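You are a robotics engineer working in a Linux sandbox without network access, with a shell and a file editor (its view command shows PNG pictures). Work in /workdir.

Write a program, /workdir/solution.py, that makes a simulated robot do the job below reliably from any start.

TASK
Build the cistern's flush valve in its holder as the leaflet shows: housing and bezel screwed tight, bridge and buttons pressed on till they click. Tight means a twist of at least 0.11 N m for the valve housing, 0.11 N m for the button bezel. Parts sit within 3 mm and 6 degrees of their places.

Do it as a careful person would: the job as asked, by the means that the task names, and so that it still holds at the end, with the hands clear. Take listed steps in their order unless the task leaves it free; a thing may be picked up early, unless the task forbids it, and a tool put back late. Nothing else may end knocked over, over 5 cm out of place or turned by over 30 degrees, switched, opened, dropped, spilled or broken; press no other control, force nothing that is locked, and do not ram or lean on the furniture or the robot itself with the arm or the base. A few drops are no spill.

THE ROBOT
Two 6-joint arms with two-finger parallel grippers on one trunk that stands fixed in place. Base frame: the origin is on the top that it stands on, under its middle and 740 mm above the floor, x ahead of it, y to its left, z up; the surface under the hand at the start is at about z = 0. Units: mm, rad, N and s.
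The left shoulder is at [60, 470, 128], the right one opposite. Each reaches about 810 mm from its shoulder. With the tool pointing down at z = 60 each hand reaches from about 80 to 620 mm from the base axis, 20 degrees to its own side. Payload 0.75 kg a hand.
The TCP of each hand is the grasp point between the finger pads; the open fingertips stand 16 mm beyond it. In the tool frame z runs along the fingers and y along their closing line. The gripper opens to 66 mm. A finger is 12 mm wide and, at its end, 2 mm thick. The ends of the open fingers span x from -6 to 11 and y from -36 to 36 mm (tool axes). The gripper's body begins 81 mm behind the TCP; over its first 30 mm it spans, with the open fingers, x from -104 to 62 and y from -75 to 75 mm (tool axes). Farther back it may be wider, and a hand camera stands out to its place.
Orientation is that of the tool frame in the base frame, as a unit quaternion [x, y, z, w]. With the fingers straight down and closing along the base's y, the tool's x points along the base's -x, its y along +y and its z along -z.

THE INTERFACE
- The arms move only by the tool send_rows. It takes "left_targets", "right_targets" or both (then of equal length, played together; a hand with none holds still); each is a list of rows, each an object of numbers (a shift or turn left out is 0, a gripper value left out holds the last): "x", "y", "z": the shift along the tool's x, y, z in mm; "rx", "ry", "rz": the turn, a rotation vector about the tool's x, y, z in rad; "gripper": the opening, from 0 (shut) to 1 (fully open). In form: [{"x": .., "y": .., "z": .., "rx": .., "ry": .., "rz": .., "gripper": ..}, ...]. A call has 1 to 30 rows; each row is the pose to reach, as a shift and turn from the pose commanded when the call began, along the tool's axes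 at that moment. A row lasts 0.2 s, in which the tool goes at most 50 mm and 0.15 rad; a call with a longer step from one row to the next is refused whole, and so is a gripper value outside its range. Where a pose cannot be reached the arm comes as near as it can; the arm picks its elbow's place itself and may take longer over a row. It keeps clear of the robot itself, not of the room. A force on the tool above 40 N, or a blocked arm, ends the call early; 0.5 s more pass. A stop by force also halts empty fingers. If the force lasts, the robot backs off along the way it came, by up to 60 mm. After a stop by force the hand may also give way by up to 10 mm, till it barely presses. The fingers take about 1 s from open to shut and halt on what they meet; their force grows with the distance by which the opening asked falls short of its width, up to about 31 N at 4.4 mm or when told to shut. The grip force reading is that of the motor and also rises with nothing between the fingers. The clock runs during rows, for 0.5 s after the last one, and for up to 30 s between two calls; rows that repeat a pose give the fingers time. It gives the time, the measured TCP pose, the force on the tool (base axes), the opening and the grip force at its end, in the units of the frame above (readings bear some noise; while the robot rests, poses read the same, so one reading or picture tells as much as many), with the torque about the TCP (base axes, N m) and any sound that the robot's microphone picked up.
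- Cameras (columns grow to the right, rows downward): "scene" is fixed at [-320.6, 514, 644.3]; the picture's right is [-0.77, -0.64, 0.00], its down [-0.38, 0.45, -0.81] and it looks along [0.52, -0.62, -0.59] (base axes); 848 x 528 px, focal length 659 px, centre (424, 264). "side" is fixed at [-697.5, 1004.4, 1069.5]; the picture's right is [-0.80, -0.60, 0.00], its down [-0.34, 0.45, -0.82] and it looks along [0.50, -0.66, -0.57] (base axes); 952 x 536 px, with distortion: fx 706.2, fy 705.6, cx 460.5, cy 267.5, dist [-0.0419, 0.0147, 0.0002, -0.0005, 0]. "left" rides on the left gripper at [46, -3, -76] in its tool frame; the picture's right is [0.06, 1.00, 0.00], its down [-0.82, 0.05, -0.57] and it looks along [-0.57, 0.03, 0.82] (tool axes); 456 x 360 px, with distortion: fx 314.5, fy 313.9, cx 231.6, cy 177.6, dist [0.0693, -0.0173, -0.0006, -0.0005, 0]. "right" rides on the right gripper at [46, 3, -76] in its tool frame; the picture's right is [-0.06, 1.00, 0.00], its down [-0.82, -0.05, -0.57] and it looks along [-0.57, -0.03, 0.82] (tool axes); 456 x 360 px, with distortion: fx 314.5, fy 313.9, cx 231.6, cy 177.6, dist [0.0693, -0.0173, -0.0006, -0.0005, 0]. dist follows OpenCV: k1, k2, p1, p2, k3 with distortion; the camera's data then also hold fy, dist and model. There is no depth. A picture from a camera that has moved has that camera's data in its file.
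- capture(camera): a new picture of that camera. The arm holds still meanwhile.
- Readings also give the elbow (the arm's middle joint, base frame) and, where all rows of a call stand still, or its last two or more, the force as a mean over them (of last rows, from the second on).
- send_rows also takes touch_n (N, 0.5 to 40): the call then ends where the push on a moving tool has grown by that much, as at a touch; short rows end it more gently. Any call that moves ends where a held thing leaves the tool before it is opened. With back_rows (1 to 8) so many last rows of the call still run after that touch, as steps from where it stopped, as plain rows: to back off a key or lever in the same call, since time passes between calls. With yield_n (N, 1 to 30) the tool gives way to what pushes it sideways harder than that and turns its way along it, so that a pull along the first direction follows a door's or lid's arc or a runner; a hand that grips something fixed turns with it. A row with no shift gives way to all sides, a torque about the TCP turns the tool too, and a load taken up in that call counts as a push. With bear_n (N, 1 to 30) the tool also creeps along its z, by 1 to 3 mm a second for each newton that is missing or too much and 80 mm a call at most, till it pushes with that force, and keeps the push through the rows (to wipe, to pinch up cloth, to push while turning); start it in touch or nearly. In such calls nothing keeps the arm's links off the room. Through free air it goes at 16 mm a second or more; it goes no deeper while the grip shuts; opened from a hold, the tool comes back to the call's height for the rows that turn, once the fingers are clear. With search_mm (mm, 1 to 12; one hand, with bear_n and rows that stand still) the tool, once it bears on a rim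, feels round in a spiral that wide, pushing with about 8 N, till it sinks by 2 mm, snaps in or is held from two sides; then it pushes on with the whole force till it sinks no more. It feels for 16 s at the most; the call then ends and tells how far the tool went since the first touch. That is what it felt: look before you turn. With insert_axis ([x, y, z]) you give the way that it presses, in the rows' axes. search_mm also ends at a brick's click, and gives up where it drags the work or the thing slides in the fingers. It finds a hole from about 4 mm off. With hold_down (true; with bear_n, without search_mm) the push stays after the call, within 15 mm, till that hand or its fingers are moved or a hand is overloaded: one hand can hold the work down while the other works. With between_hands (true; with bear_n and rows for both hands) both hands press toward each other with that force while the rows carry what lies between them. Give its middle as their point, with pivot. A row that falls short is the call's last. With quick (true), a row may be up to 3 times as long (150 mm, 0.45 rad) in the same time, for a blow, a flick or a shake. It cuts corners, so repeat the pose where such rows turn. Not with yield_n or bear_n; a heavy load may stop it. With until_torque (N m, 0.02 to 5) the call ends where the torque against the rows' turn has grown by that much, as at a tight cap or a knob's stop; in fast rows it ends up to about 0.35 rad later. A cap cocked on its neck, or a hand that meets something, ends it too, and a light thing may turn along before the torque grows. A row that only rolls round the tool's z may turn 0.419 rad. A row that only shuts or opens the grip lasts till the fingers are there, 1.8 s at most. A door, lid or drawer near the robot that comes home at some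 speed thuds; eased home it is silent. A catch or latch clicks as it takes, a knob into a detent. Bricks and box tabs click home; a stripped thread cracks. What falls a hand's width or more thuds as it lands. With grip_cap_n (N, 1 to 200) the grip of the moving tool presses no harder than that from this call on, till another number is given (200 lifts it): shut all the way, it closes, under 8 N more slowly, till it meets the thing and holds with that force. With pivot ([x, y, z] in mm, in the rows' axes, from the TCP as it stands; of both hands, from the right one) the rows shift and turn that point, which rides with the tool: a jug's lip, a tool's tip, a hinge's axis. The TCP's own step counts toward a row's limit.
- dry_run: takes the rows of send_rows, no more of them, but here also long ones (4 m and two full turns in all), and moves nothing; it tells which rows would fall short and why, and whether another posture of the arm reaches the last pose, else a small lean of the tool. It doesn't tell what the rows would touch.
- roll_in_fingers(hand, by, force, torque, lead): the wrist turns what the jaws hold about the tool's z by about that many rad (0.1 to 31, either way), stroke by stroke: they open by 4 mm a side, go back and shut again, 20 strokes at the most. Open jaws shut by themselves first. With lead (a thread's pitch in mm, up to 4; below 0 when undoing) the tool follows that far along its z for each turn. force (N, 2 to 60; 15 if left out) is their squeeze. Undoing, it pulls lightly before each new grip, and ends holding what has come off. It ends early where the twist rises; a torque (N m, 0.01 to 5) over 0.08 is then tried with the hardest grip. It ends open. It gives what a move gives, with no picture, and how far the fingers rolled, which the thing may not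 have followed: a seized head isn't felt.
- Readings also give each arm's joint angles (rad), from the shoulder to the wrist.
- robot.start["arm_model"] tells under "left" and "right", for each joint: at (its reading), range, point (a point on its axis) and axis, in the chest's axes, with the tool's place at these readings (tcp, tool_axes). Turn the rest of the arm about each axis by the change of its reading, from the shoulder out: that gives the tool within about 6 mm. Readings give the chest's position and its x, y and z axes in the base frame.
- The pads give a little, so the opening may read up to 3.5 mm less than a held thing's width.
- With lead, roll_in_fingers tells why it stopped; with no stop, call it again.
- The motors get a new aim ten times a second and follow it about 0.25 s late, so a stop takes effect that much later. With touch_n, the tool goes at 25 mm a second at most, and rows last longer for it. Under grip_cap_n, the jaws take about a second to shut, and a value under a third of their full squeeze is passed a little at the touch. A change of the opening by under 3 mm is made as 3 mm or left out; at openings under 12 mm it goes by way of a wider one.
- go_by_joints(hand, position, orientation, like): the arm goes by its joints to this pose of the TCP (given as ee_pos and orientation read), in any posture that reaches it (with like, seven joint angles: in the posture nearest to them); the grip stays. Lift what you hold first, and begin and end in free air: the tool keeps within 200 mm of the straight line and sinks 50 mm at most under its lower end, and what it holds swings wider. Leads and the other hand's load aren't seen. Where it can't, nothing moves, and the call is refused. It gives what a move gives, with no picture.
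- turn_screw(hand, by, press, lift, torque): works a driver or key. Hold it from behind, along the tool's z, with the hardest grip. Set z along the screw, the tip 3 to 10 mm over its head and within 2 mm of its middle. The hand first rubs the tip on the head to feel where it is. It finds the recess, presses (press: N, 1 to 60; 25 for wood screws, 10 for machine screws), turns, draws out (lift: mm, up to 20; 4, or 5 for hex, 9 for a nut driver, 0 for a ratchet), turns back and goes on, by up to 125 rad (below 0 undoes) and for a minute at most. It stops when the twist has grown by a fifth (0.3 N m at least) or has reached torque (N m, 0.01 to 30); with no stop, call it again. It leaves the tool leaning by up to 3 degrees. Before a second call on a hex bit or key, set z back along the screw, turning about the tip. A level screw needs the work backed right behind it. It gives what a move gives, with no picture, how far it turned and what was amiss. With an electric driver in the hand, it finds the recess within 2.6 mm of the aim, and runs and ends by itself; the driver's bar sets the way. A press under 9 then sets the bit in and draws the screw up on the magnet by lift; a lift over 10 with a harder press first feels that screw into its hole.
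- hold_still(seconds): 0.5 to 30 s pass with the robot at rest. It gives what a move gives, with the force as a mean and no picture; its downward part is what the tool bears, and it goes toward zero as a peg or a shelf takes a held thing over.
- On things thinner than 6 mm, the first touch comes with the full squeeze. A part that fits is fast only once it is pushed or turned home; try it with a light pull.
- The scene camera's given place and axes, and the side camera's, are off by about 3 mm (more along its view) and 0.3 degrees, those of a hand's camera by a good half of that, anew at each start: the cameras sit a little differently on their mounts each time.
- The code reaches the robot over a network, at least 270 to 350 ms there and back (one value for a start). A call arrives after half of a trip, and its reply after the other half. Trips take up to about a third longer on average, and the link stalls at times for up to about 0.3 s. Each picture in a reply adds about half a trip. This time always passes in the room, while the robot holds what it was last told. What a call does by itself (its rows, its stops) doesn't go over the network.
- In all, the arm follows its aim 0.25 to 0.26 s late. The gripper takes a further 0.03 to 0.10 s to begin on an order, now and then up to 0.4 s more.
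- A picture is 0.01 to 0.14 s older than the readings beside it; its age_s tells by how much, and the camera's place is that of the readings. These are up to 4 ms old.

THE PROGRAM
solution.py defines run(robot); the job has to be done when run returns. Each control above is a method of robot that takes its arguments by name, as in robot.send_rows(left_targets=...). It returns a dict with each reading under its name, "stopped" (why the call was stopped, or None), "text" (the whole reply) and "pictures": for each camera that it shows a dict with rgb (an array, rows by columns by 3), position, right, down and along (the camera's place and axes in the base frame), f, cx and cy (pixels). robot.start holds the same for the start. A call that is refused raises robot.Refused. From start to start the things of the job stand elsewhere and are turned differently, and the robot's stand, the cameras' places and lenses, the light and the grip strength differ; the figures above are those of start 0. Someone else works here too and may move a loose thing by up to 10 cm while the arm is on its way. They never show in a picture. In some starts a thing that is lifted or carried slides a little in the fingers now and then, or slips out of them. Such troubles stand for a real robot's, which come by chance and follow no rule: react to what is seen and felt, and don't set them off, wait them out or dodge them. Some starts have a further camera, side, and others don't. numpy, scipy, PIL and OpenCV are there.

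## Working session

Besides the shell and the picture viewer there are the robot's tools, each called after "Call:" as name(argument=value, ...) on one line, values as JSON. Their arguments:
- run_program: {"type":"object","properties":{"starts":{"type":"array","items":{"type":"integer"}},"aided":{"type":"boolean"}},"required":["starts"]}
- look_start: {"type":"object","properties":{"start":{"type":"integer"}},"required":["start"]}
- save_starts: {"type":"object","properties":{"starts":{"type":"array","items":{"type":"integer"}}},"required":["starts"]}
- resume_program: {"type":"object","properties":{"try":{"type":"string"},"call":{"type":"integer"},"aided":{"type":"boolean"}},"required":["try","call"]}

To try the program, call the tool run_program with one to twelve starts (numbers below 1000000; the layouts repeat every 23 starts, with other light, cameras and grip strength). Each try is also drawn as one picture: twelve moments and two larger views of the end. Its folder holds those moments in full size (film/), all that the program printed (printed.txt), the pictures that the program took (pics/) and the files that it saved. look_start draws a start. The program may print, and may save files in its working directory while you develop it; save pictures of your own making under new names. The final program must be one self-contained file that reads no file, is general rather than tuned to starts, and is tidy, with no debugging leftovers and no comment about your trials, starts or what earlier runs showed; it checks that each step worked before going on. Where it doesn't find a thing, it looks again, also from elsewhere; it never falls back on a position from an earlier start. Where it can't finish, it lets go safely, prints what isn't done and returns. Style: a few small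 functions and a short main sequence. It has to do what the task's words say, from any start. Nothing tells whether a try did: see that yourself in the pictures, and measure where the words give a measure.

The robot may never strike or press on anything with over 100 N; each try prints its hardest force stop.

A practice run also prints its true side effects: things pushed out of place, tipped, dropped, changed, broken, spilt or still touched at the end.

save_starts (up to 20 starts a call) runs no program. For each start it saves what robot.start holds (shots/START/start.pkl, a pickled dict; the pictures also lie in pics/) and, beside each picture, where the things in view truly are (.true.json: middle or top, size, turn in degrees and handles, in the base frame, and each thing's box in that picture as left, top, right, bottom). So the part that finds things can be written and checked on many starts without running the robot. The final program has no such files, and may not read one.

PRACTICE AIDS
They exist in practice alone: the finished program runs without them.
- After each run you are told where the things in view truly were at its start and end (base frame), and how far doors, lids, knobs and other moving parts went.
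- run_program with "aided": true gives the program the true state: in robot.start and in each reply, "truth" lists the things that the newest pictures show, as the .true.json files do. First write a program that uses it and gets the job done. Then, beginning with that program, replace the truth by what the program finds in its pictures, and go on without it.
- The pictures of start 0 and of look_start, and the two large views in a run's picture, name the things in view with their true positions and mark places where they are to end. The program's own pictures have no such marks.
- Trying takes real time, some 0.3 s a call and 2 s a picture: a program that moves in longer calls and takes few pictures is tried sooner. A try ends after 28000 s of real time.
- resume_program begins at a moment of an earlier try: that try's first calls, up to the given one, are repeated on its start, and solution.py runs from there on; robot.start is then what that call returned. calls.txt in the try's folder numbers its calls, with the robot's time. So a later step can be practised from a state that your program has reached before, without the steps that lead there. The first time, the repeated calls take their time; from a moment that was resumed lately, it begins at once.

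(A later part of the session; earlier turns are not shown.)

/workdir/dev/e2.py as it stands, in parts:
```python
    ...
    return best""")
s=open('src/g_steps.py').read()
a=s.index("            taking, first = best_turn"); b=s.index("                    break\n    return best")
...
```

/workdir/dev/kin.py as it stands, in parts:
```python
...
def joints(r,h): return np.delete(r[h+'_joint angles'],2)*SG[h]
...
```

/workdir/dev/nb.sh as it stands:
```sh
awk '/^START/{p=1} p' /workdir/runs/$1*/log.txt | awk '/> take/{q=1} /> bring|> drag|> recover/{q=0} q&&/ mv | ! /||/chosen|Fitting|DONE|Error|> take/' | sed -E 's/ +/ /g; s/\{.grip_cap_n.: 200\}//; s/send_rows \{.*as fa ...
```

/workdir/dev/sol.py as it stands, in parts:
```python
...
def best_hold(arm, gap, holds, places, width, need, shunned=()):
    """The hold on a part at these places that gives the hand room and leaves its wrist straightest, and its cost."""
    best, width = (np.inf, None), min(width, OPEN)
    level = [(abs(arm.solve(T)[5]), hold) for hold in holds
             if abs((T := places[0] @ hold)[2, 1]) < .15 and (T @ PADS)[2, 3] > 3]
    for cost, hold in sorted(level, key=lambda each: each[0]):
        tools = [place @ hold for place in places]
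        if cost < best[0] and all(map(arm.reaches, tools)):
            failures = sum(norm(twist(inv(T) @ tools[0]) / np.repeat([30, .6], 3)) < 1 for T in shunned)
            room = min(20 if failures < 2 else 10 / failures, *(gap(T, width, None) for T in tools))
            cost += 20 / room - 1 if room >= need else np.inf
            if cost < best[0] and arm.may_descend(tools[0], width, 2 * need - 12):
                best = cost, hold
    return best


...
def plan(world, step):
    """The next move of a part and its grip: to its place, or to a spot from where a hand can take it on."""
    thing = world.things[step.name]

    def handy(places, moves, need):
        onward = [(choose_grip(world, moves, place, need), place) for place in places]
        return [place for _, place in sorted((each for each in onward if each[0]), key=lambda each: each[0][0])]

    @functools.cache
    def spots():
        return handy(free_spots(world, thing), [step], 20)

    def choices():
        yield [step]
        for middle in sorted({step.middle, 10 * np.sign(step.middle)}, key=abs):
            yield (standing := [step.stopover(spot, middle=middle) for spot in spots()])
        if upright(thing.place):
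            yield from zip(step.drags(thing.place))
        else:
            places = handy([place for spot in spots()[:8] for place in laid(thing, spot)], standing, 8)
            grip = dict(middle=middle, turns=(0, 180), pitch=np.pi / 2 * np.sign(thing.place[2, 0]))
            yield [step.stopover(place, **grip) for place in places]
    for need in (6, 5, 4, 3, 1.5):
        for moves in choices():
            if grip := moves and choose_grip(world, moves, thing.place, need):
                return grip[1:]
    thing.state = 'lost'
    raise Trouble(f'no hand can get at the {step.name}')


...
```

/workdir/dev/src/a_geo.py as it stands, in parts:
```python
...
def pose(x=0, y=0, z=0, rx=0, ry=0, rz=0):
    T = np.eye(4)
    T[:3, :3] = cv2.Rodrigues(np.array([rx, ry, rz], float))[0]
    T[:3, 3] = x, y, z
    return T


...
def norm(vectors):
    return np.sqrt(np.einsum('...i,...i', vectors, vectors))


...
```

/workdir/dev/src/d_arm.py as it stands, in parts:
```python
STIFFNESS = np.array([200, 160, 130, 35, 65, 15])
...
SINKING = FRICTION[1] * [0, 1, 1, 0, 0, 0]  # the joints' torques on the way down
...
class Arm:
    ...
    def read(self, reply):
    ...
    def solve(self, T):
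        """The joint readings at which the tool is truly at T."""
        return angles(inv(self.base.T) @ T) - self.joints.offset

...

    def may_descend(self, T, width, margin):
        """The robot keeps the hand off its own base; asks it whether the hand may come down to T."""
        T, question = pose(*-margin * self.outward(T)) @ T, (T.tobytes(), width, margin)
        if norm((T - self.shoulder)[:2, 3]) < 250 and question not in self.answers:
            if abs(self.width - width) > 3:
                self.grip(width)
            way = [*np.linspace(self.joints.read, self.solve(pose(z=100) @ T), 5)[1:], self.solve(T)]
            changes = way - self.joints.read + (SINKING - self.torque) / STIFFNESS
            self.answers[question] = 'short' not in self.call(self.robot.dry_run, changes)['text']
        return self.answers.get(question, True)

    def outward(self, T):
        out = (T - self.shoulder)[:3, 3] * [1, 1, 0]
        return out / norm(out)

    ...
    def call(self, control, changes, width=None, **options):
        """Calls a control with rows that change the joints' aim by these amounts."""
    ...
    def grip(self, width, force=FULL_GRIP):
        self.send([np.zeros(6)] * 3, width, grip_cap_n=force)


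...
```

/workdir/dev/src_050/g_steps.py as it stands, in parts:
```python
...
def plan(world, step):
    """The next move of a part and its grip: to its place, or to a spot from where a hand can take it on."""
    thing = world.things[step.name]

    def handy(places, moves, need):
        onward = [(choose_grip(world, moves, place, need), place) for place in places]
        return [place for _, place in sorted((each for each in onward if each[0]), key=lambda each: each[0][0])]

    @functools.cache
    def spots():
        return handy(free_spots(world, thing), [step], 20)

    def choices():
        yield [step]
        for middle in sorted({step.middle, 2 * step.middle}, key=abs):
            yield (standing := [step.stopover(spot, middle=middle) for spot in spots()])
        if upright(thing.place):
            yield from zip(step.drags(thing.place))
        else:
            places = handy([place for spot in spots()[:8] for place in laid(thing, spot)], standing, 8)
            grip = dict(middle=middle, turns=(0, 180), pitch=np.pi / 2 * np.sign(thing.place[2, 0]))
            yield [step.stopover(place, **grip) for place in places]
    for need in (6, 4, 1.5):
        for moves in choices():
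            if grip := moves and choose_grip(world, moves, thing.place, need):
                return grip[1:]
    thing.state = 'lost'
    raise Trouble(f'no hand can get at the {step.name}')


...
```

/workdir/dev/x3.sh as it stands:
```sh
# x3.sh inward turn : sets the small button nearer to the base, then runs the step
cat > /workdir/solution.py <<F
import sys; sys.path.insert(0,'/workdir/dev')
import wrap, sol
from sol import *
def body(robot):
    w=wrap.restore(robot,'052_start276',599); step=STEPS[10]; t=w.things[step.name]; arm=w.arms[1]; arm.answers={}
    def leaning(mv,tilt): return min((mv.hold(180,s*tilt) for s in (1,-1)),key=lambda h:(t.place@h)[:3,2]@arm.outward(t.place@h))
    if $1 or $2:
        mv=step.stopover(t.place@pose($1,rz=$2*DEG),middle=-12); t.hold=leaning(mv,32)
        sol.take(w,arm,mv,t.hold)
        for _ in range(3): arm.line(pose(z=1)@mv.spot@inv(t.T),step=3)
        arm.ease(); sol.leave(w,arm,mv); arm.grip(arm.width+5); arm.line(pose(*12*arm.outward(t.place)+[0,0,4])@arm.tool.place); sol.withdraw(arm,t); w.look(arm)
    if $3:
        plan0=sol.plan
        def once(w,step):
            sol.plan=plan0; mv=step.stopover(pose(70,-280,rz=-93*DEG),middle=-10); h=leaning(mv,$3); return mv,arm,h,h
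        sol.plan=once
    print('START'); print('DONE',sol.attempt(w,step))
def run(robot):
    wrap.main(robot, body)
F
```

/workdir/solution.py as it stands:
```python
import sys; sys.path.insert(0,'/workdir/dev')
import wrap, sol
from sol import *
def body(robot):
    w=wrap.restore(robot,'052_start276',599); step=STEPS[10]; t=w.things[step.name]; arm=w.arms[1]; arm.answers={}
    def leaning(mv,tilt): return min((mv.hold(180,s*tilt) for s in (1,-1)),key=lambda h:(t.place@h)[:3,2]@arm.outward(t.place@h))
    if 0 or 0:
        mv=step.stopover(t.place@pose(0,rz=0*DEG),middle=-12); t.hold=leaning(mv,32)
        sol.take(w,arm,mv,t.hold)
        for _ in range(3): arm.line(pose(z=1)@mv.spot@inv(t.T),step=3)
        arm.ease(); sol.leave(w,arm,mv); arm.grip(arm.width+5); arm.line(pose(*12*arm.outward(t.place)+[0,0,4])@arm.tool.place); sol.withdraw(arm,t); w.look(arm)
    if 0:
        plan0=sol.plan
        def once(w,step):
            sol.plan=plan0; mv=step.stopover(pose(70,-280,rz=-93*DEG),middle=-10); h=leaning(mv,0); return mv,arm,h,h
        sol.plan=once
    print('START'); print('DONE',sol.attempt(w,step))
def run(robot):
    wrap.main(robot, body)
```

```bash
cd /workdir && cmp solution.py dev/final_050.py && cd dev && python3 - <<'E'
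def sub(f,a,b):
    s=open(f).read(); assert s.count(a)==1,(a,s.count(a)); open(f,'w').write(s.replace(a,b))
g='src/d_arm.py'
s=open(g).read(); i=s.index('    def may_descend'); j=s.index('    def outward')
open(g,'w').write(s[:i]+'''    def may_descend(self, T, width, margin):
        """The robot keeps the hand off its own base; asks it whether the hand may come down to T."""
        T, question = pose(*-margin * self.outward(T)) @ T, (T.tobytes(), width, margin)
        if norm((T - self.shoulder)[:2, 3]) < 250 and question not in self.answers:
            if abs(self.width - width) > 3:
                self.grip(width)
            way = [*np.linspace(self.joints.read, self.solve(pose(z=100) @ T), 5)[1:], self.solve(T)]
            changes = way - self.joints.read + (SINKING - self.torque) / STIFFNESS
            self.answers[question] = 'short' not in self.call(self.robot.dry_run, changes)['text']
        return self.answers.get(question, True)

'''+s[j:])
sub('src/a_geo.py','import bisect\n','')
g='src/g_steps.py'
sub(g,'for need in (6, 4, 1.5):','for need in (6, 5, 4, 3, 1.5):')
sub(g,'''            out = arm.kept_out(tools[0], width) if cost < best[0] else np.inf
            if out <= 12 - 2 * need and cost + 2 * out < best[0]:
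                best = cost + 2 * out, hold
''','''            if cost < best[0] and arm.may_descend(tools[0], width, 2 * need - 12):
                best = cost, hold
''')
E
sh mk.sh; awk 'length>120' sol.py; diff final_050.py sol.py; cd /workdir; sh dev/x3.sh 0 0 0
```

```text
428a429
> SINKING = FRICTION[1] * [0, 1, 1, 0, 0, 0]  # the joints' torques on the way down
493c494,495
<             self.answers[question] = 'short' not in self.call(self.robot.dry_run, way - self.joints.read)['text']
---
>             changes = way - self.joints.read + (SINKING - self.torque) / STIFFNESS
>             self.answers[question] = 'short' not in self.call(self.robot.dry_run, changes)['text']
553c555
<         self.strain(FRICTION[1] * [0, 1, 1, 0, 0, 0] + [*sideways, -down] @ self.levers)
---
>         self.strain(SINKING + [*sideways, -down] @ self.levers)
964a967,971
>     def slack(self, place, tool):
>         """How much farther off a standing part's axis the fingertips may be before they would squeeze it away."""
>         off = norm(carry(inv(place) @ tool @ PADS, [0, 0, 4])[:2])
>         return 6 + self.width / 6 - off if upright(place) and not self.dragged else np.inf
> 
1015c1022
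<             if cost < best[0] and arm.may_descend(tools[0], width, 2 * need - 6):
---
>             if cost < best[0] and arm.may_descend(tools[0], width, 2 * need - 12):
1076c1083
<         for middle in sorted({step.middle, 2 * step.middle}, key=abs):
---
>         for middle in sorted({step.middle, 10 * np.sign(step.middle)}, key=abs):
1084c1091
<     for need in (6, 4, 1.5):
---
>     for need in (6, 5, 4, 3, 1.5):
1124a1132,1133
>     if step.slack(thing.place, arm.tool.place) < 0:
>         raise Trouble(f'the fingers do not get round the {thing.name}')
1155c1164
<         return pose(*arm.outward(T) * min(1.2 * arm.halts, 9)) @ T
---
>         return pose(*arm.outward(T) * min(1.2 * arm.halts, 9, step.slack(thing.place, T) - 1)) @ T
```

Call:
resume_program(try="052_start276", call=599, aided=true)

```text
start 276: the program ran to its end; ended at 1236 s after 282 calls; force stops 0; side effects: none; picture: runs/061_start276/film.png
truly, at the start (base frame, mm): rubber seal middle [89.0, 183.0, 9.0], turned -86.0 degrees; valve piston middle [-16.0, 140.0, 44.0], turned -103.0 degrees; overflow tube middle [170.0, -242.0, 63.0], turned -90.0 degrees; float middle [198.0, 109.0, 18.0], turned -89.0 degrees; stop collar middle [167.0, 282.0, 7.0], turned -62.0 degrees; push rod middle [170.0, -152.0, 30.0], turned -90.0 degrees; push rod middle [170.0, -192.0, 30.0], turned -90.0 degrees; valve housing middle [76.0, 263.0, 55.0], turned -92.0 degrees; valve bridge middle [71.0, -193.0, 17.0], turned -82.0 degrees; button bezel middle [244.0, -350.0, 22.0], turned -86.0 degrees; large flush button middle [-42.0, -236.0, 11.0], turned -56.0 degrees; small flush button middle [163.0, -386.0, 11.0], turned -129.0 degrees; leaflet middle [451.0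, 127.0, 133.0], turned -74.0 degrees; valve outlet middle [130.0, -5.0, 81.0], turned -90.0 degrees
truly, at the end (base frame, mm): rubber seal middle [130.0, 0.0, 47.0], turned -37.0 degrees; valve piston middle [131.0, -1.0, 100.0], turned -61.0 degrees; overflow tube middle [128.0, -55.0, 93.0], turned -63.0 degrees; float middle [134.0, 51.0, 96.0], turned -108.0 degrees; stop collar middle [134.0, 51.0, 121.0], turned -97.0 degrees; push rod middle [130.0, -11.0, 174.0], turned -82.0 degrees; push rod middle [131.0, 9.0, 174.0], turned -97.0 degrees; valve housing middle [131.0, -1.0, 93.0], turned -89.0 degrees; valve bridge middle [130.0, -6.0, 157.0], turned -93.0 degrees; button bezel middle [131.0, -1.0, 184.0], turned -22.0 degrees; large flush button middle [-42.0, -236.0, 11.0], turned -56.0 degrees; small flush button middle [131.0, 11.0, 207.0], turned -96.0 degrees; valve outlet middle [130.0, -6.0, 81.0], turned -93.0 degrees; leaflet middle [451.0, 127.0, 133.0], turned -74.0 degrees
```

```bash
cd /workdir; r=$(ls runs | tail -1); echo $r; sh dev/nb.sh $r | head -16; sh dev/x3.sh 4 0 0
```

```text
061_start276
 chosen [ 70. -280. 0. 0. -0. -93.2] ['right', (12, 180), (12, 180)] 40.8 -10 0 0
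 > take small button #801 t=1120
 mv 802 l 5 tip[-414.0 -396.9 153.0] F [-1 5 0] w 65.9 
 mv 803 r 24 tip[-7.0 -3.8 49.7] F [-0 0 -0] w 65.9 
 mv 805 r 3 tip[-5.9 -4.6 48.4] F [-0 0 0] w 54.9 
 mv 806 r 4 tip[-10.1 -0.0 37.4] F [-0 1 0] w 54.9 
 mv 807 r 3 tip[-9.8 0.2 29.3] F [-0 1 0] w 54.9 
 mv 809 r 3 tip[-10.2 0.3 20.7] F [-0 1 0] w 54.9 
 mv 810 r 3 tip[-9.3 0.5 13.0] F [-1 1 -1] w 54.9 
 mv 812 r 3 tip[-9.2 0.3 12.8] F [1 1 1] w 39.8 
 chosen None ['right', (0, 180), (0, 180)]
 > take small button #837 t=1167
 mv 838 l 6 tip[-454.6 12.0 252.7] F [1 -3 -5] w 65.9 
 mv 839 r 3 tip[-4.2 0.1 50.6] F [-0 -1 1] w 65.9 
 mv 841 r 3 tip[-3.5 0.5 50.7] F [-0 1 -1] w 58.9 
 mv 842 r 3 tip[-4.0 0.3 40.2] F [-0 -1 2] w 58.9 
```

Call:
resume_program(try="052_start276", call=599, aided=true)

```text
start 276: the program ran to its end; ended at 1691 s after 1070 calls; force stops 0; side effects: none; picture: runs/062_start276/film.png
truly, at the start (base frame, mm): rubber seal middle [89.0, 183.0, 9.0], turned -86.0 degrees; valve piston middle [-16.0, 140.0, 44.0], turned -103.0 degrees; overflow tube middle [170.0, -242.0, 63.0], turned -90.0 degrees; float middle [198.0, 109.0, 18.0], turned -89.0 degrees; stop collar middle [167.0, 282.0, 7.0], turned -62.0 degrees; push rod middle [170.0, -152.0, 30.0], turned -90.0 degrees; push rod middle [170.0, -192.0, 30.0], turned -90.0 degrees; valve housing middle [76.0, 263.0, 55.0], turned -92.0 degrees; valve bridge middle [71.0, -193.0, 17.0], turned -82.0 degrees; button bezel middle [244.0, -350.0, 22.0], turned -86.0 degrees; large flush button middle [-42.0, -236.0, 11.0], turned -56.0 degrees; small flush button middle [163.0, -386.0, 11.0], turned -129.0 degrees; leaflet middle [451.0, 127.0, 133.0], turned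 -74.0 degrees; valve outlet middle [130.0, -5.0, 81.0], turned -90.0 degrees
truly, at the end (base frame, mm): rubber seal middle [130.0, -1.0, 47.0], turned -37.0 degrees; valve piston middle [131.0, -1.0, 100.0], turned -62.0 degrees; overflow tube middle [128.0, -55.0, 93.0], turned -63.0 degrees; float middle [134.0, 51.0, 96.0], turned -109.0 degrees; stop collar middle [134.0, 51.0, 121.0], turned -96.0 degrees; push rod middle [130.0, -11.0, 174.0], turned -81.0 degrees; push rod middle [131.0, 9.0, 174.0], turned -95.0 degrees; valve housing middle [131.0, -1.0, 93.0], turned -89.0 degrees; valve bridge middle [130.0, -6.0, 157.0], turned -93.0 degrees; button bezel middle [131.0, -1.0, 184.0], turned -22.0 degrees; large flush button middle [-42.0, -236.0, 11.0], turned -56.0 degrees; small flush button middle [131.0, 11.0, 207.0], turned -95.0 degrees; valve outlet middle [130.0, -6.0, 81.0], turned -93.0 degrees; leaflet middle [451.0, 127.0, 133.0], turned -74.0 degrees
```

```bash
cd /workdir && cp dev/final_050.py solution.py; r=$(ls runs | tail -1); echo $r; grep -B1 '^START' runs/$r/log.txt | cut -c1-150; sh dev/nb.sh $r | head -40
```

```text
062_start276
 look 619 r small button loose 0.77 [393.9 47.1 0.2 0.0 0.1 -33.3] true[386 50] z[0 22] tilt 0 yaw -34   
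START
 chosen [ 70. -280. 0. 0. -0. -93.2] ['right', (12, 180), (12, 180)] 40.8 -10 0 0
 > take small button #1569 t=1548
 mv 1570 r 5 tip[-9.2 -1.2 50.9] F [0 -0 -1] w 65.5 
 mv 1572 r 3 tip[-9.1 -1.0 50.8] F [0 0 0] w 54.5 
 ! 1573  the robot's body; short by 5.0 mm and 0.017 rad)"} None
 mv 1573 r 3 tip[-9.1 -1.0 50.8] F [0 0 1] w 54.5 
 mv 1574 r 3 tip[-12.4 0.5 54.7] F [1 -0 -4] w 54.5 
 ! 1575  the robot's body; short by 5.0 mm and 0.0 rad)"} None
 mv 1575 r 3 tip[-9.6 0.3 50.7] F [-0 1 1] w 54.5 
 mv 1576 r 3 tip[-13.2 1.5 54.0] F [1 -0 -10] w 54.5 
 mv 1577 r 3 tip[-10.8 0.7 41.4] F [-0 0 -1] w 54.5 
 mv 1578 r 3 tip[-10.1 -0.6 30.3] F [0 0 -1] w 54.5 
 mv 1580 r 3 tip[-11.5 0.4 29.1] F [-1 -1 -5] w 54.5 
 mv 1581 r 3 tip[-9.3 0.6 21.0] F [-0 1 0] w 54.5 
 ! 1582  the robot's body; short by 4.0 mm and 0.0 rad)"} None
 mv 1582 r 3 tip[-9.3 0.6 21.0] F [-0 1 0] w 54.5 
 mv 1583 r 3 tip[-13.1 1.5 22.4] F [-0 -0 -7] w 54.5 
 ! 1584  the robot's body; short by 3.0 mm and 0.0 rad)"} None
 mv 1584 r 3 tip[-10.0 1.1 18.6] F [-1 1 1] w 54.5 
 mv 1585 r 3 tip[-15.5 1.1 22.1] F [0 -0 -3] w 54.5 
 ! 1586  the robot's body; short by 5.0 mm and 0.0 rad)"} None
 mv 1586 r 3 tip[-10.9 0.6 17.0] F [-0 0 -2] w 54.5 
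 mv 1587 r 3 tip[-12.6 -0.6 19.1] F [0 -1 -9] w 54.5 
 ! 1588  the robot's body; short by 3.0 mm and 0.0 rad)"} None
 mv 1588 r 3 tip[-12.0 0.6 16.2] F [-1 1 -1] w 54.5 
 mv 1589 r 3 tip[-11.2 1.6 18.5] F [1 1 -3] w 54.5 
 mv 1590 r 3 tip[-11.7 -0.1 12.4] F [0 0 -1] w 54.5 
 mv 1592 r 3 tip[-11.6 -0.0 12.4] F [0 1 -1] w 38.5 
 chosen None ['right', (0, 180), (0, 180)]
 > take small button #1619 t=1612
 mv 1620 l 6 tip[-453.3 11.8 257.9] F [0 -4 -6] w 65.9 
 mv 1621 r 3 tip[-5.3 0.8 50.4] F [-0 -0 -2] w 65.5 
 mv 1623 r 3 tip[-5.1 1.6 50.4] F [-0 1 -2] w 58.5 
 mv 1624 r 3 tip[-5.4 0.4 39.4] F [0 -1 -1] w 58.5 
 mv 1625 r 3 tip[-4.4 0.7 29.4] F [-0 -1 0] w 58.5 
 mv 1627 r 3 tip[-6.6 -0.1 30.0] F [0 -1 -5] w 58.5 
 mv 1628 r 3 tip[-6.3 -0.1 31.1] F [0 1 -1] w 58.5 
 mv 1629 r 3 tip[-5.3 -0.6 31.1] F [0 1 -4] w 58.5 
 mv 1630 r 3 tip[-4.8 -0.6 18.9] F [-1 -1 2] w 58.5 
 mv 1631 r 3 tip[-4.3 0.3 14.9] F [-0 -1 -1] w 58.5 
```

```bash
cd /workdir && cp dev/sol.py dev/final_063.py && cp dev/sol.py solution.py && python3 -c "import solution; print('ok')" && wc -l solution.py
```

```text
ok
1465 solution.py
```

Call:
run_program(starts=[345,346,347,348,349,350,351,352,353,354,355,356])

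```text
start 345: the program ran to its end; ended at 1319 s after 997 calls; force stops 0; side effects: none; picture: runs/063_start345/film.png
truly, at the start (base frame, mm): rubber seal middle [89.0, 183.0, 9.0], turned -86.0 degrees; valve piston middle [-16.0, 140.0, 44.0], turned -103.0 degrees; overflow tube middle [170.0, -242.0, 63.0], turned -90.0 degrees; float middle [198.0, 109.0, 18.0], turned -89.0 degrees; stop collar middle [167.0, 282.0, 7.0], turned -62.0 degrees; push rod middle [170.0, -152.0, 30.0], turned -90.0 degrees; push rod middle [170.0, -192.0, 30.0], turned -90.0 degrees; valve housing middle [76.0, 263.0, 55.0], turned -92.0 degrees; valve bridge middle [71.0, -193.0, 17.0], turned -82.0 degrees; button bezel middle [244.0, -350.0, 22.0], turned -86.0 degrees; large flush button middle [-43.0, -236.0, 11.0], turned -56.0 degrees; small flush button middle [162.0, -386.0, 11.0], turned -129.0 degrees; leaflet middle [452.0, 127.0, 133.0], turned -74.0 degrees; valve outlet middle [130.0, -6.0, 81.0], turned -90.0 degrees
truly, at the end (base frame, mm): rubber seal middle [131.0, 0.0, 47.0], turned -38.0 degrees; valve piston middle [130.0, -1.0, 100.0], turned -59.0 degrees; overflow tube middle [128.0, -54.0, 93.0], turned -62.0 degrees; float middle [133.0, 51.0, 96.0], turned -107.0 degrees; stop collar middle [133.0, 51.0, 121.0], turned -94.0 degrees; push rod middle [131.0, 9.0, 174.0], turned -81.0 degrees; valve housing middle [131.0, -1.0, 93.0], turned -74.0 degrees; valve bridge middle [131.0, -5.0, 157.0], turned -92.0 degrees; button bezel middle [131.0, -1.0, 184.0], turned -12.0 degrees; large flush button middle [130.0, -10.0, 207.0], turned -93.0 degrees; small flush button middle [131.0, 11.0, 207.0], turned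 -94.0 degrees; leaflet middle [452.0, 127.0, 133.0], turned -74.0 degrees; valve outlet middle [131.0, -6.0, 81.0], turned -93.0 degrees
Fitting the housing: the housing is not where it was.
The flush valve is built.

start 346: the program ran to its end; ended at 1121 s after 716 calls; force stops 0; side effects: none; picture: runs/063_start346/film.png
truly, at the start (base frame, mm): rubber seal middle [233.0, 150.0, 9.0], turned -77.0 degrees; valve piston middle [30.0, 156.0, 44.0], turned -74.0 degrees; overflow tube middle [170.0, -242.0, 63.0], turned -90.0 degrees; float middle [130.0, 194.0, 18.0], turned -121.0 degrees; stop collar middle [148.0, 324.0, 7.0], turned -56.0 degrees; push rod middle [170.0, -152.0, 30.0], turned -90.0 degrees; push rod middle [170.0, -192.0, 30.0], turned -90.0 degrees; valve housing middle [17.0, 285.0, 55.0], turned -76.0 degrees; valve bridge middle [36.0, -161.0, 17.0], turned -72.0 degrees; button bezel middle [134.0, -332.0, 22.0], turned -101.0 degrees; large flush button middle [-20.0, -277.0, 11.0], turned -113.0 degrees; small flush button middle [90.0, -267.0, 11.0], turned -69.0 degrees; leaflet middle [393.0, -124.0, 133.0], turned -102.0 degrees; valve outlet middle [130.0, -6.0, 81.0], turned -90.0 degrees
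truly, at the end (base frame, mm): rubber seal middle [131.0, 0.0, 47.0], turned -67.0 degrees; valve piston middle [131.0, -1.0, 100.0], turned -63.0 degrees; overflow tube middle [128.0, -54.0, 93.0], turned -64.0 degrees; float middle [134.0, 51.0, 96.0], turned -140.0 degrees; stop collar middle [134.0, 51.0, 121.0], turned -74.0 degrees; push rod middle [131.0, 9.0, 174.0], turned -82.0 degrees; push rod middle [130.0, -11.0, 174.0], turned -82.0 degrees; valve housing middle [131.0, -1.0, 93.0], turned -45.0 degrees; valve bridge middle [130.0, -6.0, 157.0], turned -94.0 degrees; button bezel middle [131.0, -1.0, 184.0], turned -72.0 degrees; large flush button middle [130.0, -10.0, 207.0], turned -93.0 degrees; small flush button middle [131.0, 11.0, 207.0], turned -94.0 degrees; leaflet middle [393.0, -124.0, 133.0], turned -102.0 degrees; valve outlet middle [130.0, -6.0, 81.0], turned -93.0 degrees
The flush valve is built.

start 347: the program ran to its end; ended at 1355 s after 1176 calls; force stops 0; side effects: none; picture: runs/063_start347/film.png
truly, at the start (base frame, mm): rubber seal middle [117.0, 111.0, 9.0], turned -64.0 degrees; valve piston middle [18.0, 129.0, 44.0], turned -98.0 degrees; overflow tube middle [170.0, -242.0, 63.0], turned -90.0 degrees; float middle [144.0, 185.0, 18.0], turned -92.0 degrees; stop collar middle [178.0, 363.0, 7.0], turned -96.0 degrees; push rod middle [170.0, -152.0, 30.0], turned -90.0 degrees; push rod middle [170.0, -192.0, 30.0], turned -90.0 degrees; valve housing middle [99.0, 257.0, 55.0], turned -81.0 degrees; valve bridge middle [56.0, -170.0, 17.0], turned -89.0 degrees; button bezel middle [228.0, -310.0, 22.0], turned -52.0 degrees; large flush button middle [29.0, -281.0, 11.0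], turned -76.0 degrees; small flush button middle [45.0, -348.0, 11.0], turned -128.0 degrees; leaflet middle [356.0, 2.0, 133.0], turned -93.0 degrees; valve outlet middle [130.0, -5.0, 81.0], turned -90.0 degrees
truly, at the end (base frame, mm): rubber seal middle [131.0, -1.0, 47.0], turned 97.0 degrees; valve piston middle [131.0, -1.0, 100.0], turned -116.0 degrees; overflow tube middle [128.0, -54.0, 93.0], turned -64.0 degrees; float middle [134.0, 51.0, 96.0], turned -117.0 degrees; stop collar middle [134.0, 51.0, 121.0], turned -146.0 degrees; push rod middle [131.0, -10.0, 174.0], turned -84.0 degrees; push rod middle [132.0, 9.0, 174.0], turned -105.0 degrees; valve housing middle [131.0, -1.0, 93.0], turned -82.0 degrees; valve bridge middle [131.0, -5.0, 157.0], turned -93.0 degrees; button bezel middle [131.0, -1.0, 184.0], turned -38.0 degrees; large flush button middle [131.0, -10.0, 207.0], turned -95.0 degrees; small flush button middle [132.0, 12.0, 207.0], turned -96.0 degrees; valve outlet middle [131.0, -6.0, 81.0], turned -93.0 degrees; leaflet middle [356.0, 2.0, 133.0], turned -93.0 degrees
The flush valve is built.

start 348: the program ran to its end; ended at 1162 s after 729 calls; force stops 0; side effects: none; picture: runs/063_start348/film.png
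truly, at the start (base frame, mm): rubber seal middle [20.0, -114.0, 9.0], turned 116.0 degrees; valve piston middle [196.0, -139.0, 44.0], turned 86.0 degrees; overflow tube middle [130.0, 242.0, 63.0], turned 90.0 degrees; float middle [135.0, -258.0, 18.0], turned 62.0 degrees; stop collar middle [221.0, -371.0, 7.0], turned 57.0 degrees; push rod middle [130.0, 152.0, 30.0], turned 90.0 degrees; push rod middle [130.0, 192.0, 30.0], turned 90.0 degrees; valve housing middle [266.0, -284.0, 55.0], turned 123.0 degrees; valve bridge middle [315.0, 175.0, 17.0], turned 106.0 degrees; button bezel middle [54.0, 318.0, 22.0], turned 121.0 degrees; large flush button middle [209.0, 181.0, 11.0], turned 134.0 degrees; small flush button middle [251.0, 361.0, 11.0], turned 46.0 degrees; valve outlet middle [170.0, 6.0, 81.0], turned 90.0 degrees
truly, at the end (base frame, mm): rubber seal middle [170.0, 1.0, 47.0], turned 124.0 degrees; valve piston middle [171.0, 1.0, 100.0], turned 83.0 degrees; overflow tube middle [173.0, 55.0, 93.0], turned 71.0 degrees; float middle [168.0, -50.0, 96.0], turned 89.0 degrees; stop collar middle [168.0, -50.0, 121.0], turned 110.0 degrees; push rod middle [169.0, -8.0, 174.0], turned 121.0 degrees; push rod middle [171.0, 11.0, 174.0], turned 75.0 degrees; valve housing middle [170.0, 1.0, 93.0], turned 156.0 degrees; valve bridge middle [170.0, 6.0, 157.0], turned 87.0 degrees; button bezel middle [170.0, 1.0, 184.0], turned 123.0 degrees; large flush button middle [171.0, 10.0, 207.0], turned 90.0 degrees; small flush button middle [170.0, -11.0, 207.0], turned 91.0 degrees; valve outlet middle [170.0, 7.0, 81.0], turned 88.0 degrees
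Fitting the float: the float is not where it was.
The flush valve is built.

start 349: the program ran to its end; ended at 1248 s after 779 calls; force stops 0; side effects: none; picture: runs/063_start349/film.png
truly, at the start (base frame, mm): rubber seal middle [216.0, 82.0, 9.0], turned -86.0 degrees; valve piston middle [80.0, 131.0, 44.0], turned -71.0 degrees; overflow tube middle [170.0, -242.0, 63.0], turned -90.0 degrees; float middle [209.0, 143.0, 18.0], turned -89.0 degrees; stop collar middle [228.0, 271.0, 7.0], turned -85.0 degrees; push rod middle [170.0, -152.0, 30.0], turned -90.0 degrees; push rod middle [170.0, -192.0, 30.0], turned -90.0 degrees; valve housing middle [11.0, 305.0, 55.0], turned -123.0 degrees; valve bridge middle [27.0, -138.0, 17.0], turned -83.0 degrees; button bezel middle [207.0, -362.0, 22.0], turned -60.0 degrees; large flush button middle [41.0, -254.0, 11.0], turned -57.0 degrees; small flush button middle [-12.0, -329.0, 11.0], turned -112.0 degrees; leaflet middle [381.0, -64.0, 133.0], turned -97.0 degrees; valve outlet middle [130.0, -5.0, 81.0], turned -90.0 degrees
truly, at the end (base frame, mm): rubber seal middle [130.0, -1.0, 47.0], turned -41.0 degrees; valve piston middle [131.0, -1.0, 100.0], turned -74.0 degrees; overflow tube middle [128.0, -54.0, 93.0], turned -64.0 degrees; float middle [133.0, 51.0, 96.0], turned -107.0 degrees; stop collar middle [134.0, 51.0, 121.0], turned -104.0 degrees; push rod middle [130.0, -11.0, 174.0], turned -83.0 degrees; push rod middle [131.0, 9.0, 174.0], turned -83.0 degrees; valve housing middle [130.0, -1.0, 93.0], turned -122.0 degrees; valve bridge middle [130.0, -6.0, 157.0], turned -94.0 degrees; button bezel middle [130.0, -1.0, 184.0], turned -16.0 degrees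; large flush button middle [130.0, -10.0, 207.0], turned -95.0 degrees; small flush button middle [131.0, 11.0, 207.0], turned -93.0 degrees; leaflet middle [381.0, -64.0, 133.0], turned -97.0 degrees; valve outlet middle [130.0, -7.0, 81.0], turned -93.0 degrees
Fitting the housing: the housing is not where it was.
The flush valve is built.

start 350: the program ran to its end; ended at 1111 s after 700 calls; force stops 0; side effects: none; picture: runs/063_start350/film.png
truly, at the start (base frame, mm): rubber seal middle [252.0, 48.0, 9.0], turned -116.0 degrees; valve piston middle [49.0, 178.0, 44.0], turned -79.0 degrees; overflow tube middle [170.0, -242.0, 63.0], turned -90.0 degrees; float middle [129.0, 125.0, 18.0], turned -70.0 degrees; stop collar middle [91.0, 350.0, 7.0], turned -60.0 degrees; push rod middle [170.0, -152.0, 30.0], turned -90.0 degrees; push rod middle [170.0, -192.0, 30.0], turned -90.0 degrees; valve housing middle [-18.0, 248.0, 55.0], turned -89.0 degrees; valve bridge middle [71.0, -159.0, 17.0], turned -75.0 degrees; button bezel middle [295.0, -336.0, 22.0], turned -99.0 degrees; large flush button middle [142.0, -319.0, 11.0], turned -82.0 degrees; small flush button middle [68.0, -300.0, 11.0], turned -122.0 degrees; leaflet middle [466.0, 29.0, 133.0], turned -85.0 degrees; valve outlet middle [130.0, -5.0, 81.0], turned -90.0 degrees
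truly, at the end (base frame, mm): rubber seal middle [131.0, 0.0, 47.0], turned -129.0 degrees; valve piston middle [131.0, -1.0, 100.0], turned -68.0 degrees; overflow tube middle [127.0, -54.0, 93.0], turned -64.0 degrees; float middle [134.0, 51.0, 96.0], turned -116.0 degrees; stop collar middle [134.0, 51.0, 121.0], turned -77.0 degrees; push rod middle [132.0, 9.0, 174.0], turned -82.0 degrees; push rod middle [130.0, -10.0, 174.0], turned -83.0 degrees; valve housing middle [131.0, -1.0, 93.0], turned -56.0 degrees; valve bridge middle [131.0, -5.0, 157.0], turned -95.0 degrees; button bezel middle [131.0, -1.0, 184.0], turned -24.0 degrees; large flush button middle [130.0, -10.0, 207.0], turned -94.0 degrees; small flush button middle [132.0, 11.0, 207.0], turned -94.0 degrees; valve outlet middle [131.0, -6.0, 81.0], turned -94.0 degrees
The flush valve is built.

start 351: the program ran to its end; ended at 1149 s after 727 calls; force stops 1, the hardest at 40 N; side effects: none; picture: runs/063_start351/film.png
truly, at the start (base frame, mm): rubber seal middle [101.0, -121.0, 9.0], turned 114.0 degrees; valve piston middle [212.0, -102.0, 44.0], turned 73.0 degrees; overflow tube middle [130.0, 242.0, 63.0], turned 90.0 degrees; float middle [203.0, -228.0, 18.0], turned 107.0 degrees; stop collar middle [26.0, -321.0, 7.0], turned 107.0 degrees; push rod middle [130.0, 152.0, 30.0], turned 90.0 degrees; push rod middle [130.0, 192.0, 30.0], turned 90.0 degrees; valve housing middle [292.0, -272.0, 55.0], turned 70.0 degrees; valve bridge middle [270.0, 109.0, 17.0], turned 93.0 degrees; button bezel middle [162.0, 335.0, 22.0], turned 64.0 degrees; large flush button middle [318.0, 229.0, 11.0], turned 129.0 degrees; small flush button middle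 [325.0, 291.0, 11.0], turned 93.0 degrees; valve outlet middle [170.0, 5.0, 81.0], turned 90.0 degrees
truly, at the end (base frame, mm): rubber seal middle [169.0, 0.0, 47.0], turned 80.0 degrees; valve piston middle [169.0, 1.0, 100.0], turned 55.0 degrees; overflow tube middle [173.0, 55.0, 93.0], turned 71.0 degrees; float middle [166.0, -51.0, 96.0], turned 134.0 degrees; stop collar middle [166.0, -51.0, 121.0], turned 102.0 degrees; push rod middle [169.0, -9.0, 174.0], turned 120.0 degrees; push rod middle [170.0, 10.0, 174.0], turned 74.0 degrees; valve housing middle [169.0, 1.0, 93.0], turned 104.0 degrees; valve bridge middle [170.0, 5.0, 157.0], turned 86.0 degrees; button bezel middle [169.0, 1.0, 184.0], turned 52.0 degrees; large flush button middle [170.0, 10.0, 207.0], turned 89.0 degrees; small flush button middle [169.0, -12.0, 207.0], turned 89.0 degrees; valve outlet middle [170.0, 6.0, 81.0], turned 87.0 degrees
The flush valve is built.

start 352: the program ran to its end; ended at 1249 s after 979 calls; force stops 0; side effects: none; picture: runs/063_start352/film.png
truly, at the start (base frame, mm): rubber seal middle [61.0, 111.0, 9.0], turned -87.0 degrees; valve piston middle [26.0, 204.0, 44.0], turned -63.0 degrees; overflow tube middle [170.0, -242.0, 63.0], turned -90.0 degrees; float middle [165.0, 188.0, 18.0], turned -124.0 degrees; stop collar middle [239.0, 278.0, 7.0], turned -109.0 degrees; push rod middle [170.0, -152.0, 30.0], turned -90.0 degrees; push rod middle [170.0, -192.0, 30.0], turned -90.0 degrees; valve housing middle [29.0, 318.0, 55.0], turned -60.0 degrees; valve bridge middle [-17.0, -131.0, 17.0], turned -84.0 degrees; button bezel middle [282.0, -285.0, 22.0], turned -98.0 degrees; large flush button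 middle [71.0, -307.0, 11.0], turned -49.0 degrees; small flush button middle [180.0, -378.0, 11.0], turned -87.0 degrees; leaflet middle [380.0, 4.0, 133.0], turned -102.0 degrees; valve outlet middle [130.0, -6.0, 81.0], turned -90.0 degrees
truly, at the end (base frame, mm): rubber seal middle [131.0, 0.0, 47.0], turned -84.0 degrees; valve piston middle [131.0, 0.0, 100.0], turned -52.0 degrees; overflow tube middle [129.0, -54.0, 93.0], turned -64.0 degrees; float middle [133.0, 51.0, 96.0], turned -143.0 degrees; stop collar middle [133.0, 51.0, 121.0], turned -101.0 degrees; push rod middle [130.0, -11.0, 174.0], turned -80.0 degrees; push rod middle [132.0, 10.0, 174.0], turned -81.0 degrees; valve housing middle [131.0, 0.0, 93.0], turned -32.0 degrees; valve bridge middle [131.0, -5.0, 157.0], turned -93.0 degrees; button bezel middle [131.0, 0.0, 184.0], turned -20.0 degrees; large flush button middle [130.0, -10.0, 207.0], turned -93.0 degrees; small flush button middle [132.0, 12.0, 207.0], turned -93.0 degrees; valve outlet middle [131.0, -6.0, 81.0], turned -93.0 degrees; leaflet middle [380.0, 4.0, 133.0], turned -102.0 degrees
The flush valve is built.

start 353: the program ran to its end; ended at 1152 s after 722 calls; force stops 0; side effects: none; picture: runs/063_start353/film.png
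truly, at the start (base frame, mm): rubber seal middle [119.0, 197.0, 9.0], turned -62.0 degrees; valve piston middle [44.0, 104.0, 44.0], turned -86.0 degrees; overflow tube middle [170.0, -192.0, 63.0], turned -90.0 degrees; float middle [103.0, 275.0, 18.0], turned -112.0 degrees; stop collar middle [277.0, 394.0, 7.0], turned -93.0 degrees; push rod middle [170.0, -102.0, 30.0], turned -90.0 degrees; push rod middle [170.0, -142.0, 30.0], turned -90.0 degrees; valve housing middle [-20.0, 196.0, 55.0], turned -126.0 degrees; valve bridge middle [64.0, -149.0, 17.0], turned -85.0 degrees; button bezel middle [199.0, -266.0, 22.0], turned -83.0 degrees; large flush button middle [-39.0, -164.0, 11.0], turned -77.0 degrees; small flush button middle [26.0, -272.0, 11.0], turned -88.0 degrees; leaflet middle [383.0, -74.0, 133.0], turned -80.0 degrees; valve outlet middle [130.0, 44.0, 81.0], turned -90.0 degrees
truly, at the end (base frame, mm): rubber seal middle [130.0, 49.0, 47.0], turned -84.0 degrees; valve piston middle [130.0, 49.0, 100.0], turned -133.0 degrees; overflow tube middle [128.0, -5.0, 93.0], turned -78.0 degrees; float middle [132.0, 100.0, 96.0], turned -129.0 degrees; stop collar middle [132.0, 100.0, 121.0], turned -171.0 degrees; push rod middle [130.0, 38.0, 174.0], turned -81.0 degrees; push rod middle [130.0, 59.0, 174.0], turned -82.0 degrees; valve housing middle [130.0, 49.0, 93.0], turned -108.0 degrees; valve bridge middle [130.0, 44.0, 157.0], turned -93.0 degrees; button bezel middle [130.0, 49.0, 184.0], turned -48.0 degrees; large flush button middle [129.0, 39.0, 207.0], turned -92.0 degrees; small flush button middle [130.0, 61.0, 207.0], turned -91.0 degrees; valve outlet middle [130.0, 43.0, 81.0], turned -92.0 degrees; leaflet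 middle [383.0, -74.0, 133.0], turned -80.0 degrees
The flush valve is built.

start 354: the program ran to its end; ended at 1239 s after 936 calls; force stops 0; side effects: none; picture: runs/063_start354/film.png
truly, at the start (base frame, mm): rubber seal middle [209.0, 119.0, 9.0], turned -118.0 degrees; valve piston middle [-28.0, 95.0, 44.0], turned -115.0 degrees; overflow tube middle [170.0, -242.0, 63.0], turned -90.0 degrees; float middle [221.0, 240.0, 18.0], turned -122.0 degrees; stop collar middle [233.0, 363.0, 7.0], turned -53.0 degrees; push rod middle [170.0, -152.0, 30.0], turned -90.0 degrees; push rod middle [170.0, -192.0, 30.0], turned -90.0 degrees; valve housing middle [14.0, 264.0, 55.0], turned -87.0 degrees; valve bridge middle [24.0, -170.0, 17.0], turned -59.0 degrees; button bezel middle [190.0, -349.0, 22.0], turned -79.0 degrees; large flush button middle [-10.0, -285.0, 11.0], turned -110.0 degrees; small flush button middle [81.0, -329.0, 11.0], turned -105.0 degrees; leaflet middle [395.0, -58.0, 133.0], turned -101.0 degrees; valve outlet middle [130.0, -6.0, 81.0], turned -90.0 degrees
truly, at the end (base frame, mm): rubber seal middle [131.0, 0.0, 47.0], turned -106.0 degrees; valve piston middle [131.0, -1.0, 100.0], turned 31.0 degrees; overflow tube middle [128.0, -54.0, 93.0], turned -63.0 degrees; float middle [134.0, 51.0, 96.0], turned -158.0 degrees; stop collar middle [134.0, 51.0, 121.0], turned -56.0 degrees; push rod middle [130.0, -11.0, 174.0], turned -82.0 degrees; push rod middle [132.0, 9.0, 174.0], turned -82.0 degrees; valve housing middle [131.0, -1.0, 93.0], turned -74.0 degrees; valve bridge middle [131.0, -5.0, 157.0], turned -94.0 degrees; button bezel middle [131.0, -1.0, 184.0], turned -32.0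 degrees; large flush button middle [130.0, -10.0, 207.0], turned -93.0 degrees; small flush button middle [132.0, 11.0, 207.0], turned -93.0 degrees; leaflet middle [395.0, -58.0, 133.0], turned -101.0 degrees; valve outlet middle [131.0, -6.0, 81.0], turned -93.0 degrees
The flush valve is built.

start 355: the program ran to its end; ended at 1469 s after 1309 calls; force stops 0; side effects: none; picture: runs/063_start355/film.png
truly, at the start (base frame, mm): rubber seal middle [217.0, -239.0, 9.0], turned 96.0 degrees; valve piston middle [297.0, -185.0, 44.0], turned 88.0 degrees; overflow tube middle [130.0, 142.0, 63.0], turned 90.0 degrees; float middle [132.0, -270.0, 18.0], turned 120.0 degrees; stop collar middle [192.0, -372.0, 7.0], turned 67.0 degrees; push rod middle [130.0, 52.0, 30.0], turned 90.0 degrees; push rod middle [130.0, 92.0, 30.0], turned 90.0 degrees; valve housing middle [267.0, -392.0, 55.0], turned 112.0 degrees; valve bridge middle [302.0, 100.0, 17.0], turned 89.0 degrees; button bezel middle [35.0, 259.0, 22.0], turned 72.0 degrees; large flush button middle [177.0, 228.0, 11.0], turned 92.0 degrees; small flush button middle [252.0, 193.0, 11.0], turned 100.0 degrees; valve outlet middle [170.0, -95.0, 81.0], turned 90.0 degrees
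truly, at the end (base frame, mm): rubber seal middle [169.0, -101.0, 47.0], turned 88.0 degrees; valve piston middle [169.0, -100.0, 100.0], turned 114.0 degrees; overflow tube middle [172.0, -46.0, 93.0], turned 72.0 degrees; float middle [166.0, -152.0, 96.0], turned 130.0 degrees; stop collar middle [166.0, -152.0, 121.0], turned 121.0 degrees; push rod middle [168.0, -110.0, 174.0], turned 75.0 degrees; push rod middle [170.0, -90.0, 174.0], turned 30.0 degrees; valve housing middle [169.0, -100.0, 93.0], turned 176.0 degrees; valve bridge middle [169.0, -96.0, 157.0], turned 86.0 degrees; button bezel middle [169.0, -100.0, 184.0], turned 85.0 degrees; large flush button middle [169.0, -91.0, 207.0], turned 85.0 degrees; small flush button middle [168.0, -112.0, 207.0], turned 84.0 degrees; valve outlet middle [169.0, -95.0, 81.0], turned 87.0 degrees
The flush valve is built.

start 356: the program ran to its end; ended at 1137 s after 701 calls; force stops 0; side effects: none; picture: runs/063_start356/film.png
truly, at the start (base frame, mm): rubber seal middle [157.0, 136.0, 9.0], turned -61.0 degrees; valve piston middle [-26.0, 127.0, 44.0], turned -90.0 degrees; overflow tube middle [170.0, -242.0, 63.0], turned -90.0 degrees; float middle [262.0, 220.0, 18.0], turned -65.0 degrees; stop collar middle [185.0, 223.0, 7.0], turned -129.0 degrees; push rod middle [170.0, -152.0, 30.0], turned -90.0 degrees; push rod middle [170.0, -192.0, 30.0], turned -90.0 degrees; valve housing middle [31.0, 264.0, 55.0], turned -101.0 degrees; valve bridge middle [33.0, -163.0, 17.0], turned -65.0 degrees; button bezel middle [278.0, -307.0, 22.0], turned -125.0 degrees; large flush button middle [20.0, -297.0, 11.0], turned -61.0 degrees; small flush button middle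 [91.0, -326.0, 11.0], turned -92.0 degrees; leaflet middle [473.0, 111.0, 133.0], turned -93.0 degrees; valve outlet middle [130.0, -6.0, 81.0], turned -90.0 degrees
truly, at the end (base frame, mm): rubber seal middle [131.0, -1.0, 47.0], turned -43.0 degrees; valve piston middle [131.0, -1.0, 100.0], turned -47.0 degrees; overflow tube middle [128.0, -54.0, 93.0], turned -63.0 degrees; float middle [134.0, 51.0, 96.0], turned -99.0 degrees; stop collar middle [134.0, 51.0, 121.0], turned -161.0 degrees; push rod middle [132.0, 9.0, 174.0], turned -85.0 degrees; push rod middle [130.0, -11.0, 174.0], turned -82.0 degrees; valve housing middle [131.0, -1.0, 93.0], turned -88.0 degrees; valve bridge middle [131.0, -5.0, 157.0], turned -93.0 degrees; button bezel middle [131.0, -1.0, 184.0], turned -66.0 degrees; large flush button middle [131.0, -10.0, 207.0], turned -95.0 degrees; small flush button middle [132.0, 12.0, 207.0], turned -97.0 degrees; leaflet middle [473.0, 111.0, 133.0], turned -93.0 degrees; valve outlet middle [131.0, -6.0, 81.0], turned -93.0 degrees
The flush valve is built.
```

```bash
cd /workdir && python3 -c "
import cv2,glob,re,numpy as np
fs=sorted(glob.glob('runs/063_start345/pics/*_left.png'),key=lambda f:int(re.findall(r'(\d+)_left',f)[0]))
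fs=[fs[i] for i in (-21,-19,-17,-8,-4,-1)]
im=[cv2.imread(f) for f in fs]
for i,f in zip(im,fs): cv2.putText(i,f.split('/')[-1],(5,20),0,.6,(0,255,255),2)
cv2.imwrite('dev/m.png',np.vstack([np.hstack(im[i:i+3]) for i in (0,3)]))
"
```

```text
(no output)
```

View /workdir/dev/m.png

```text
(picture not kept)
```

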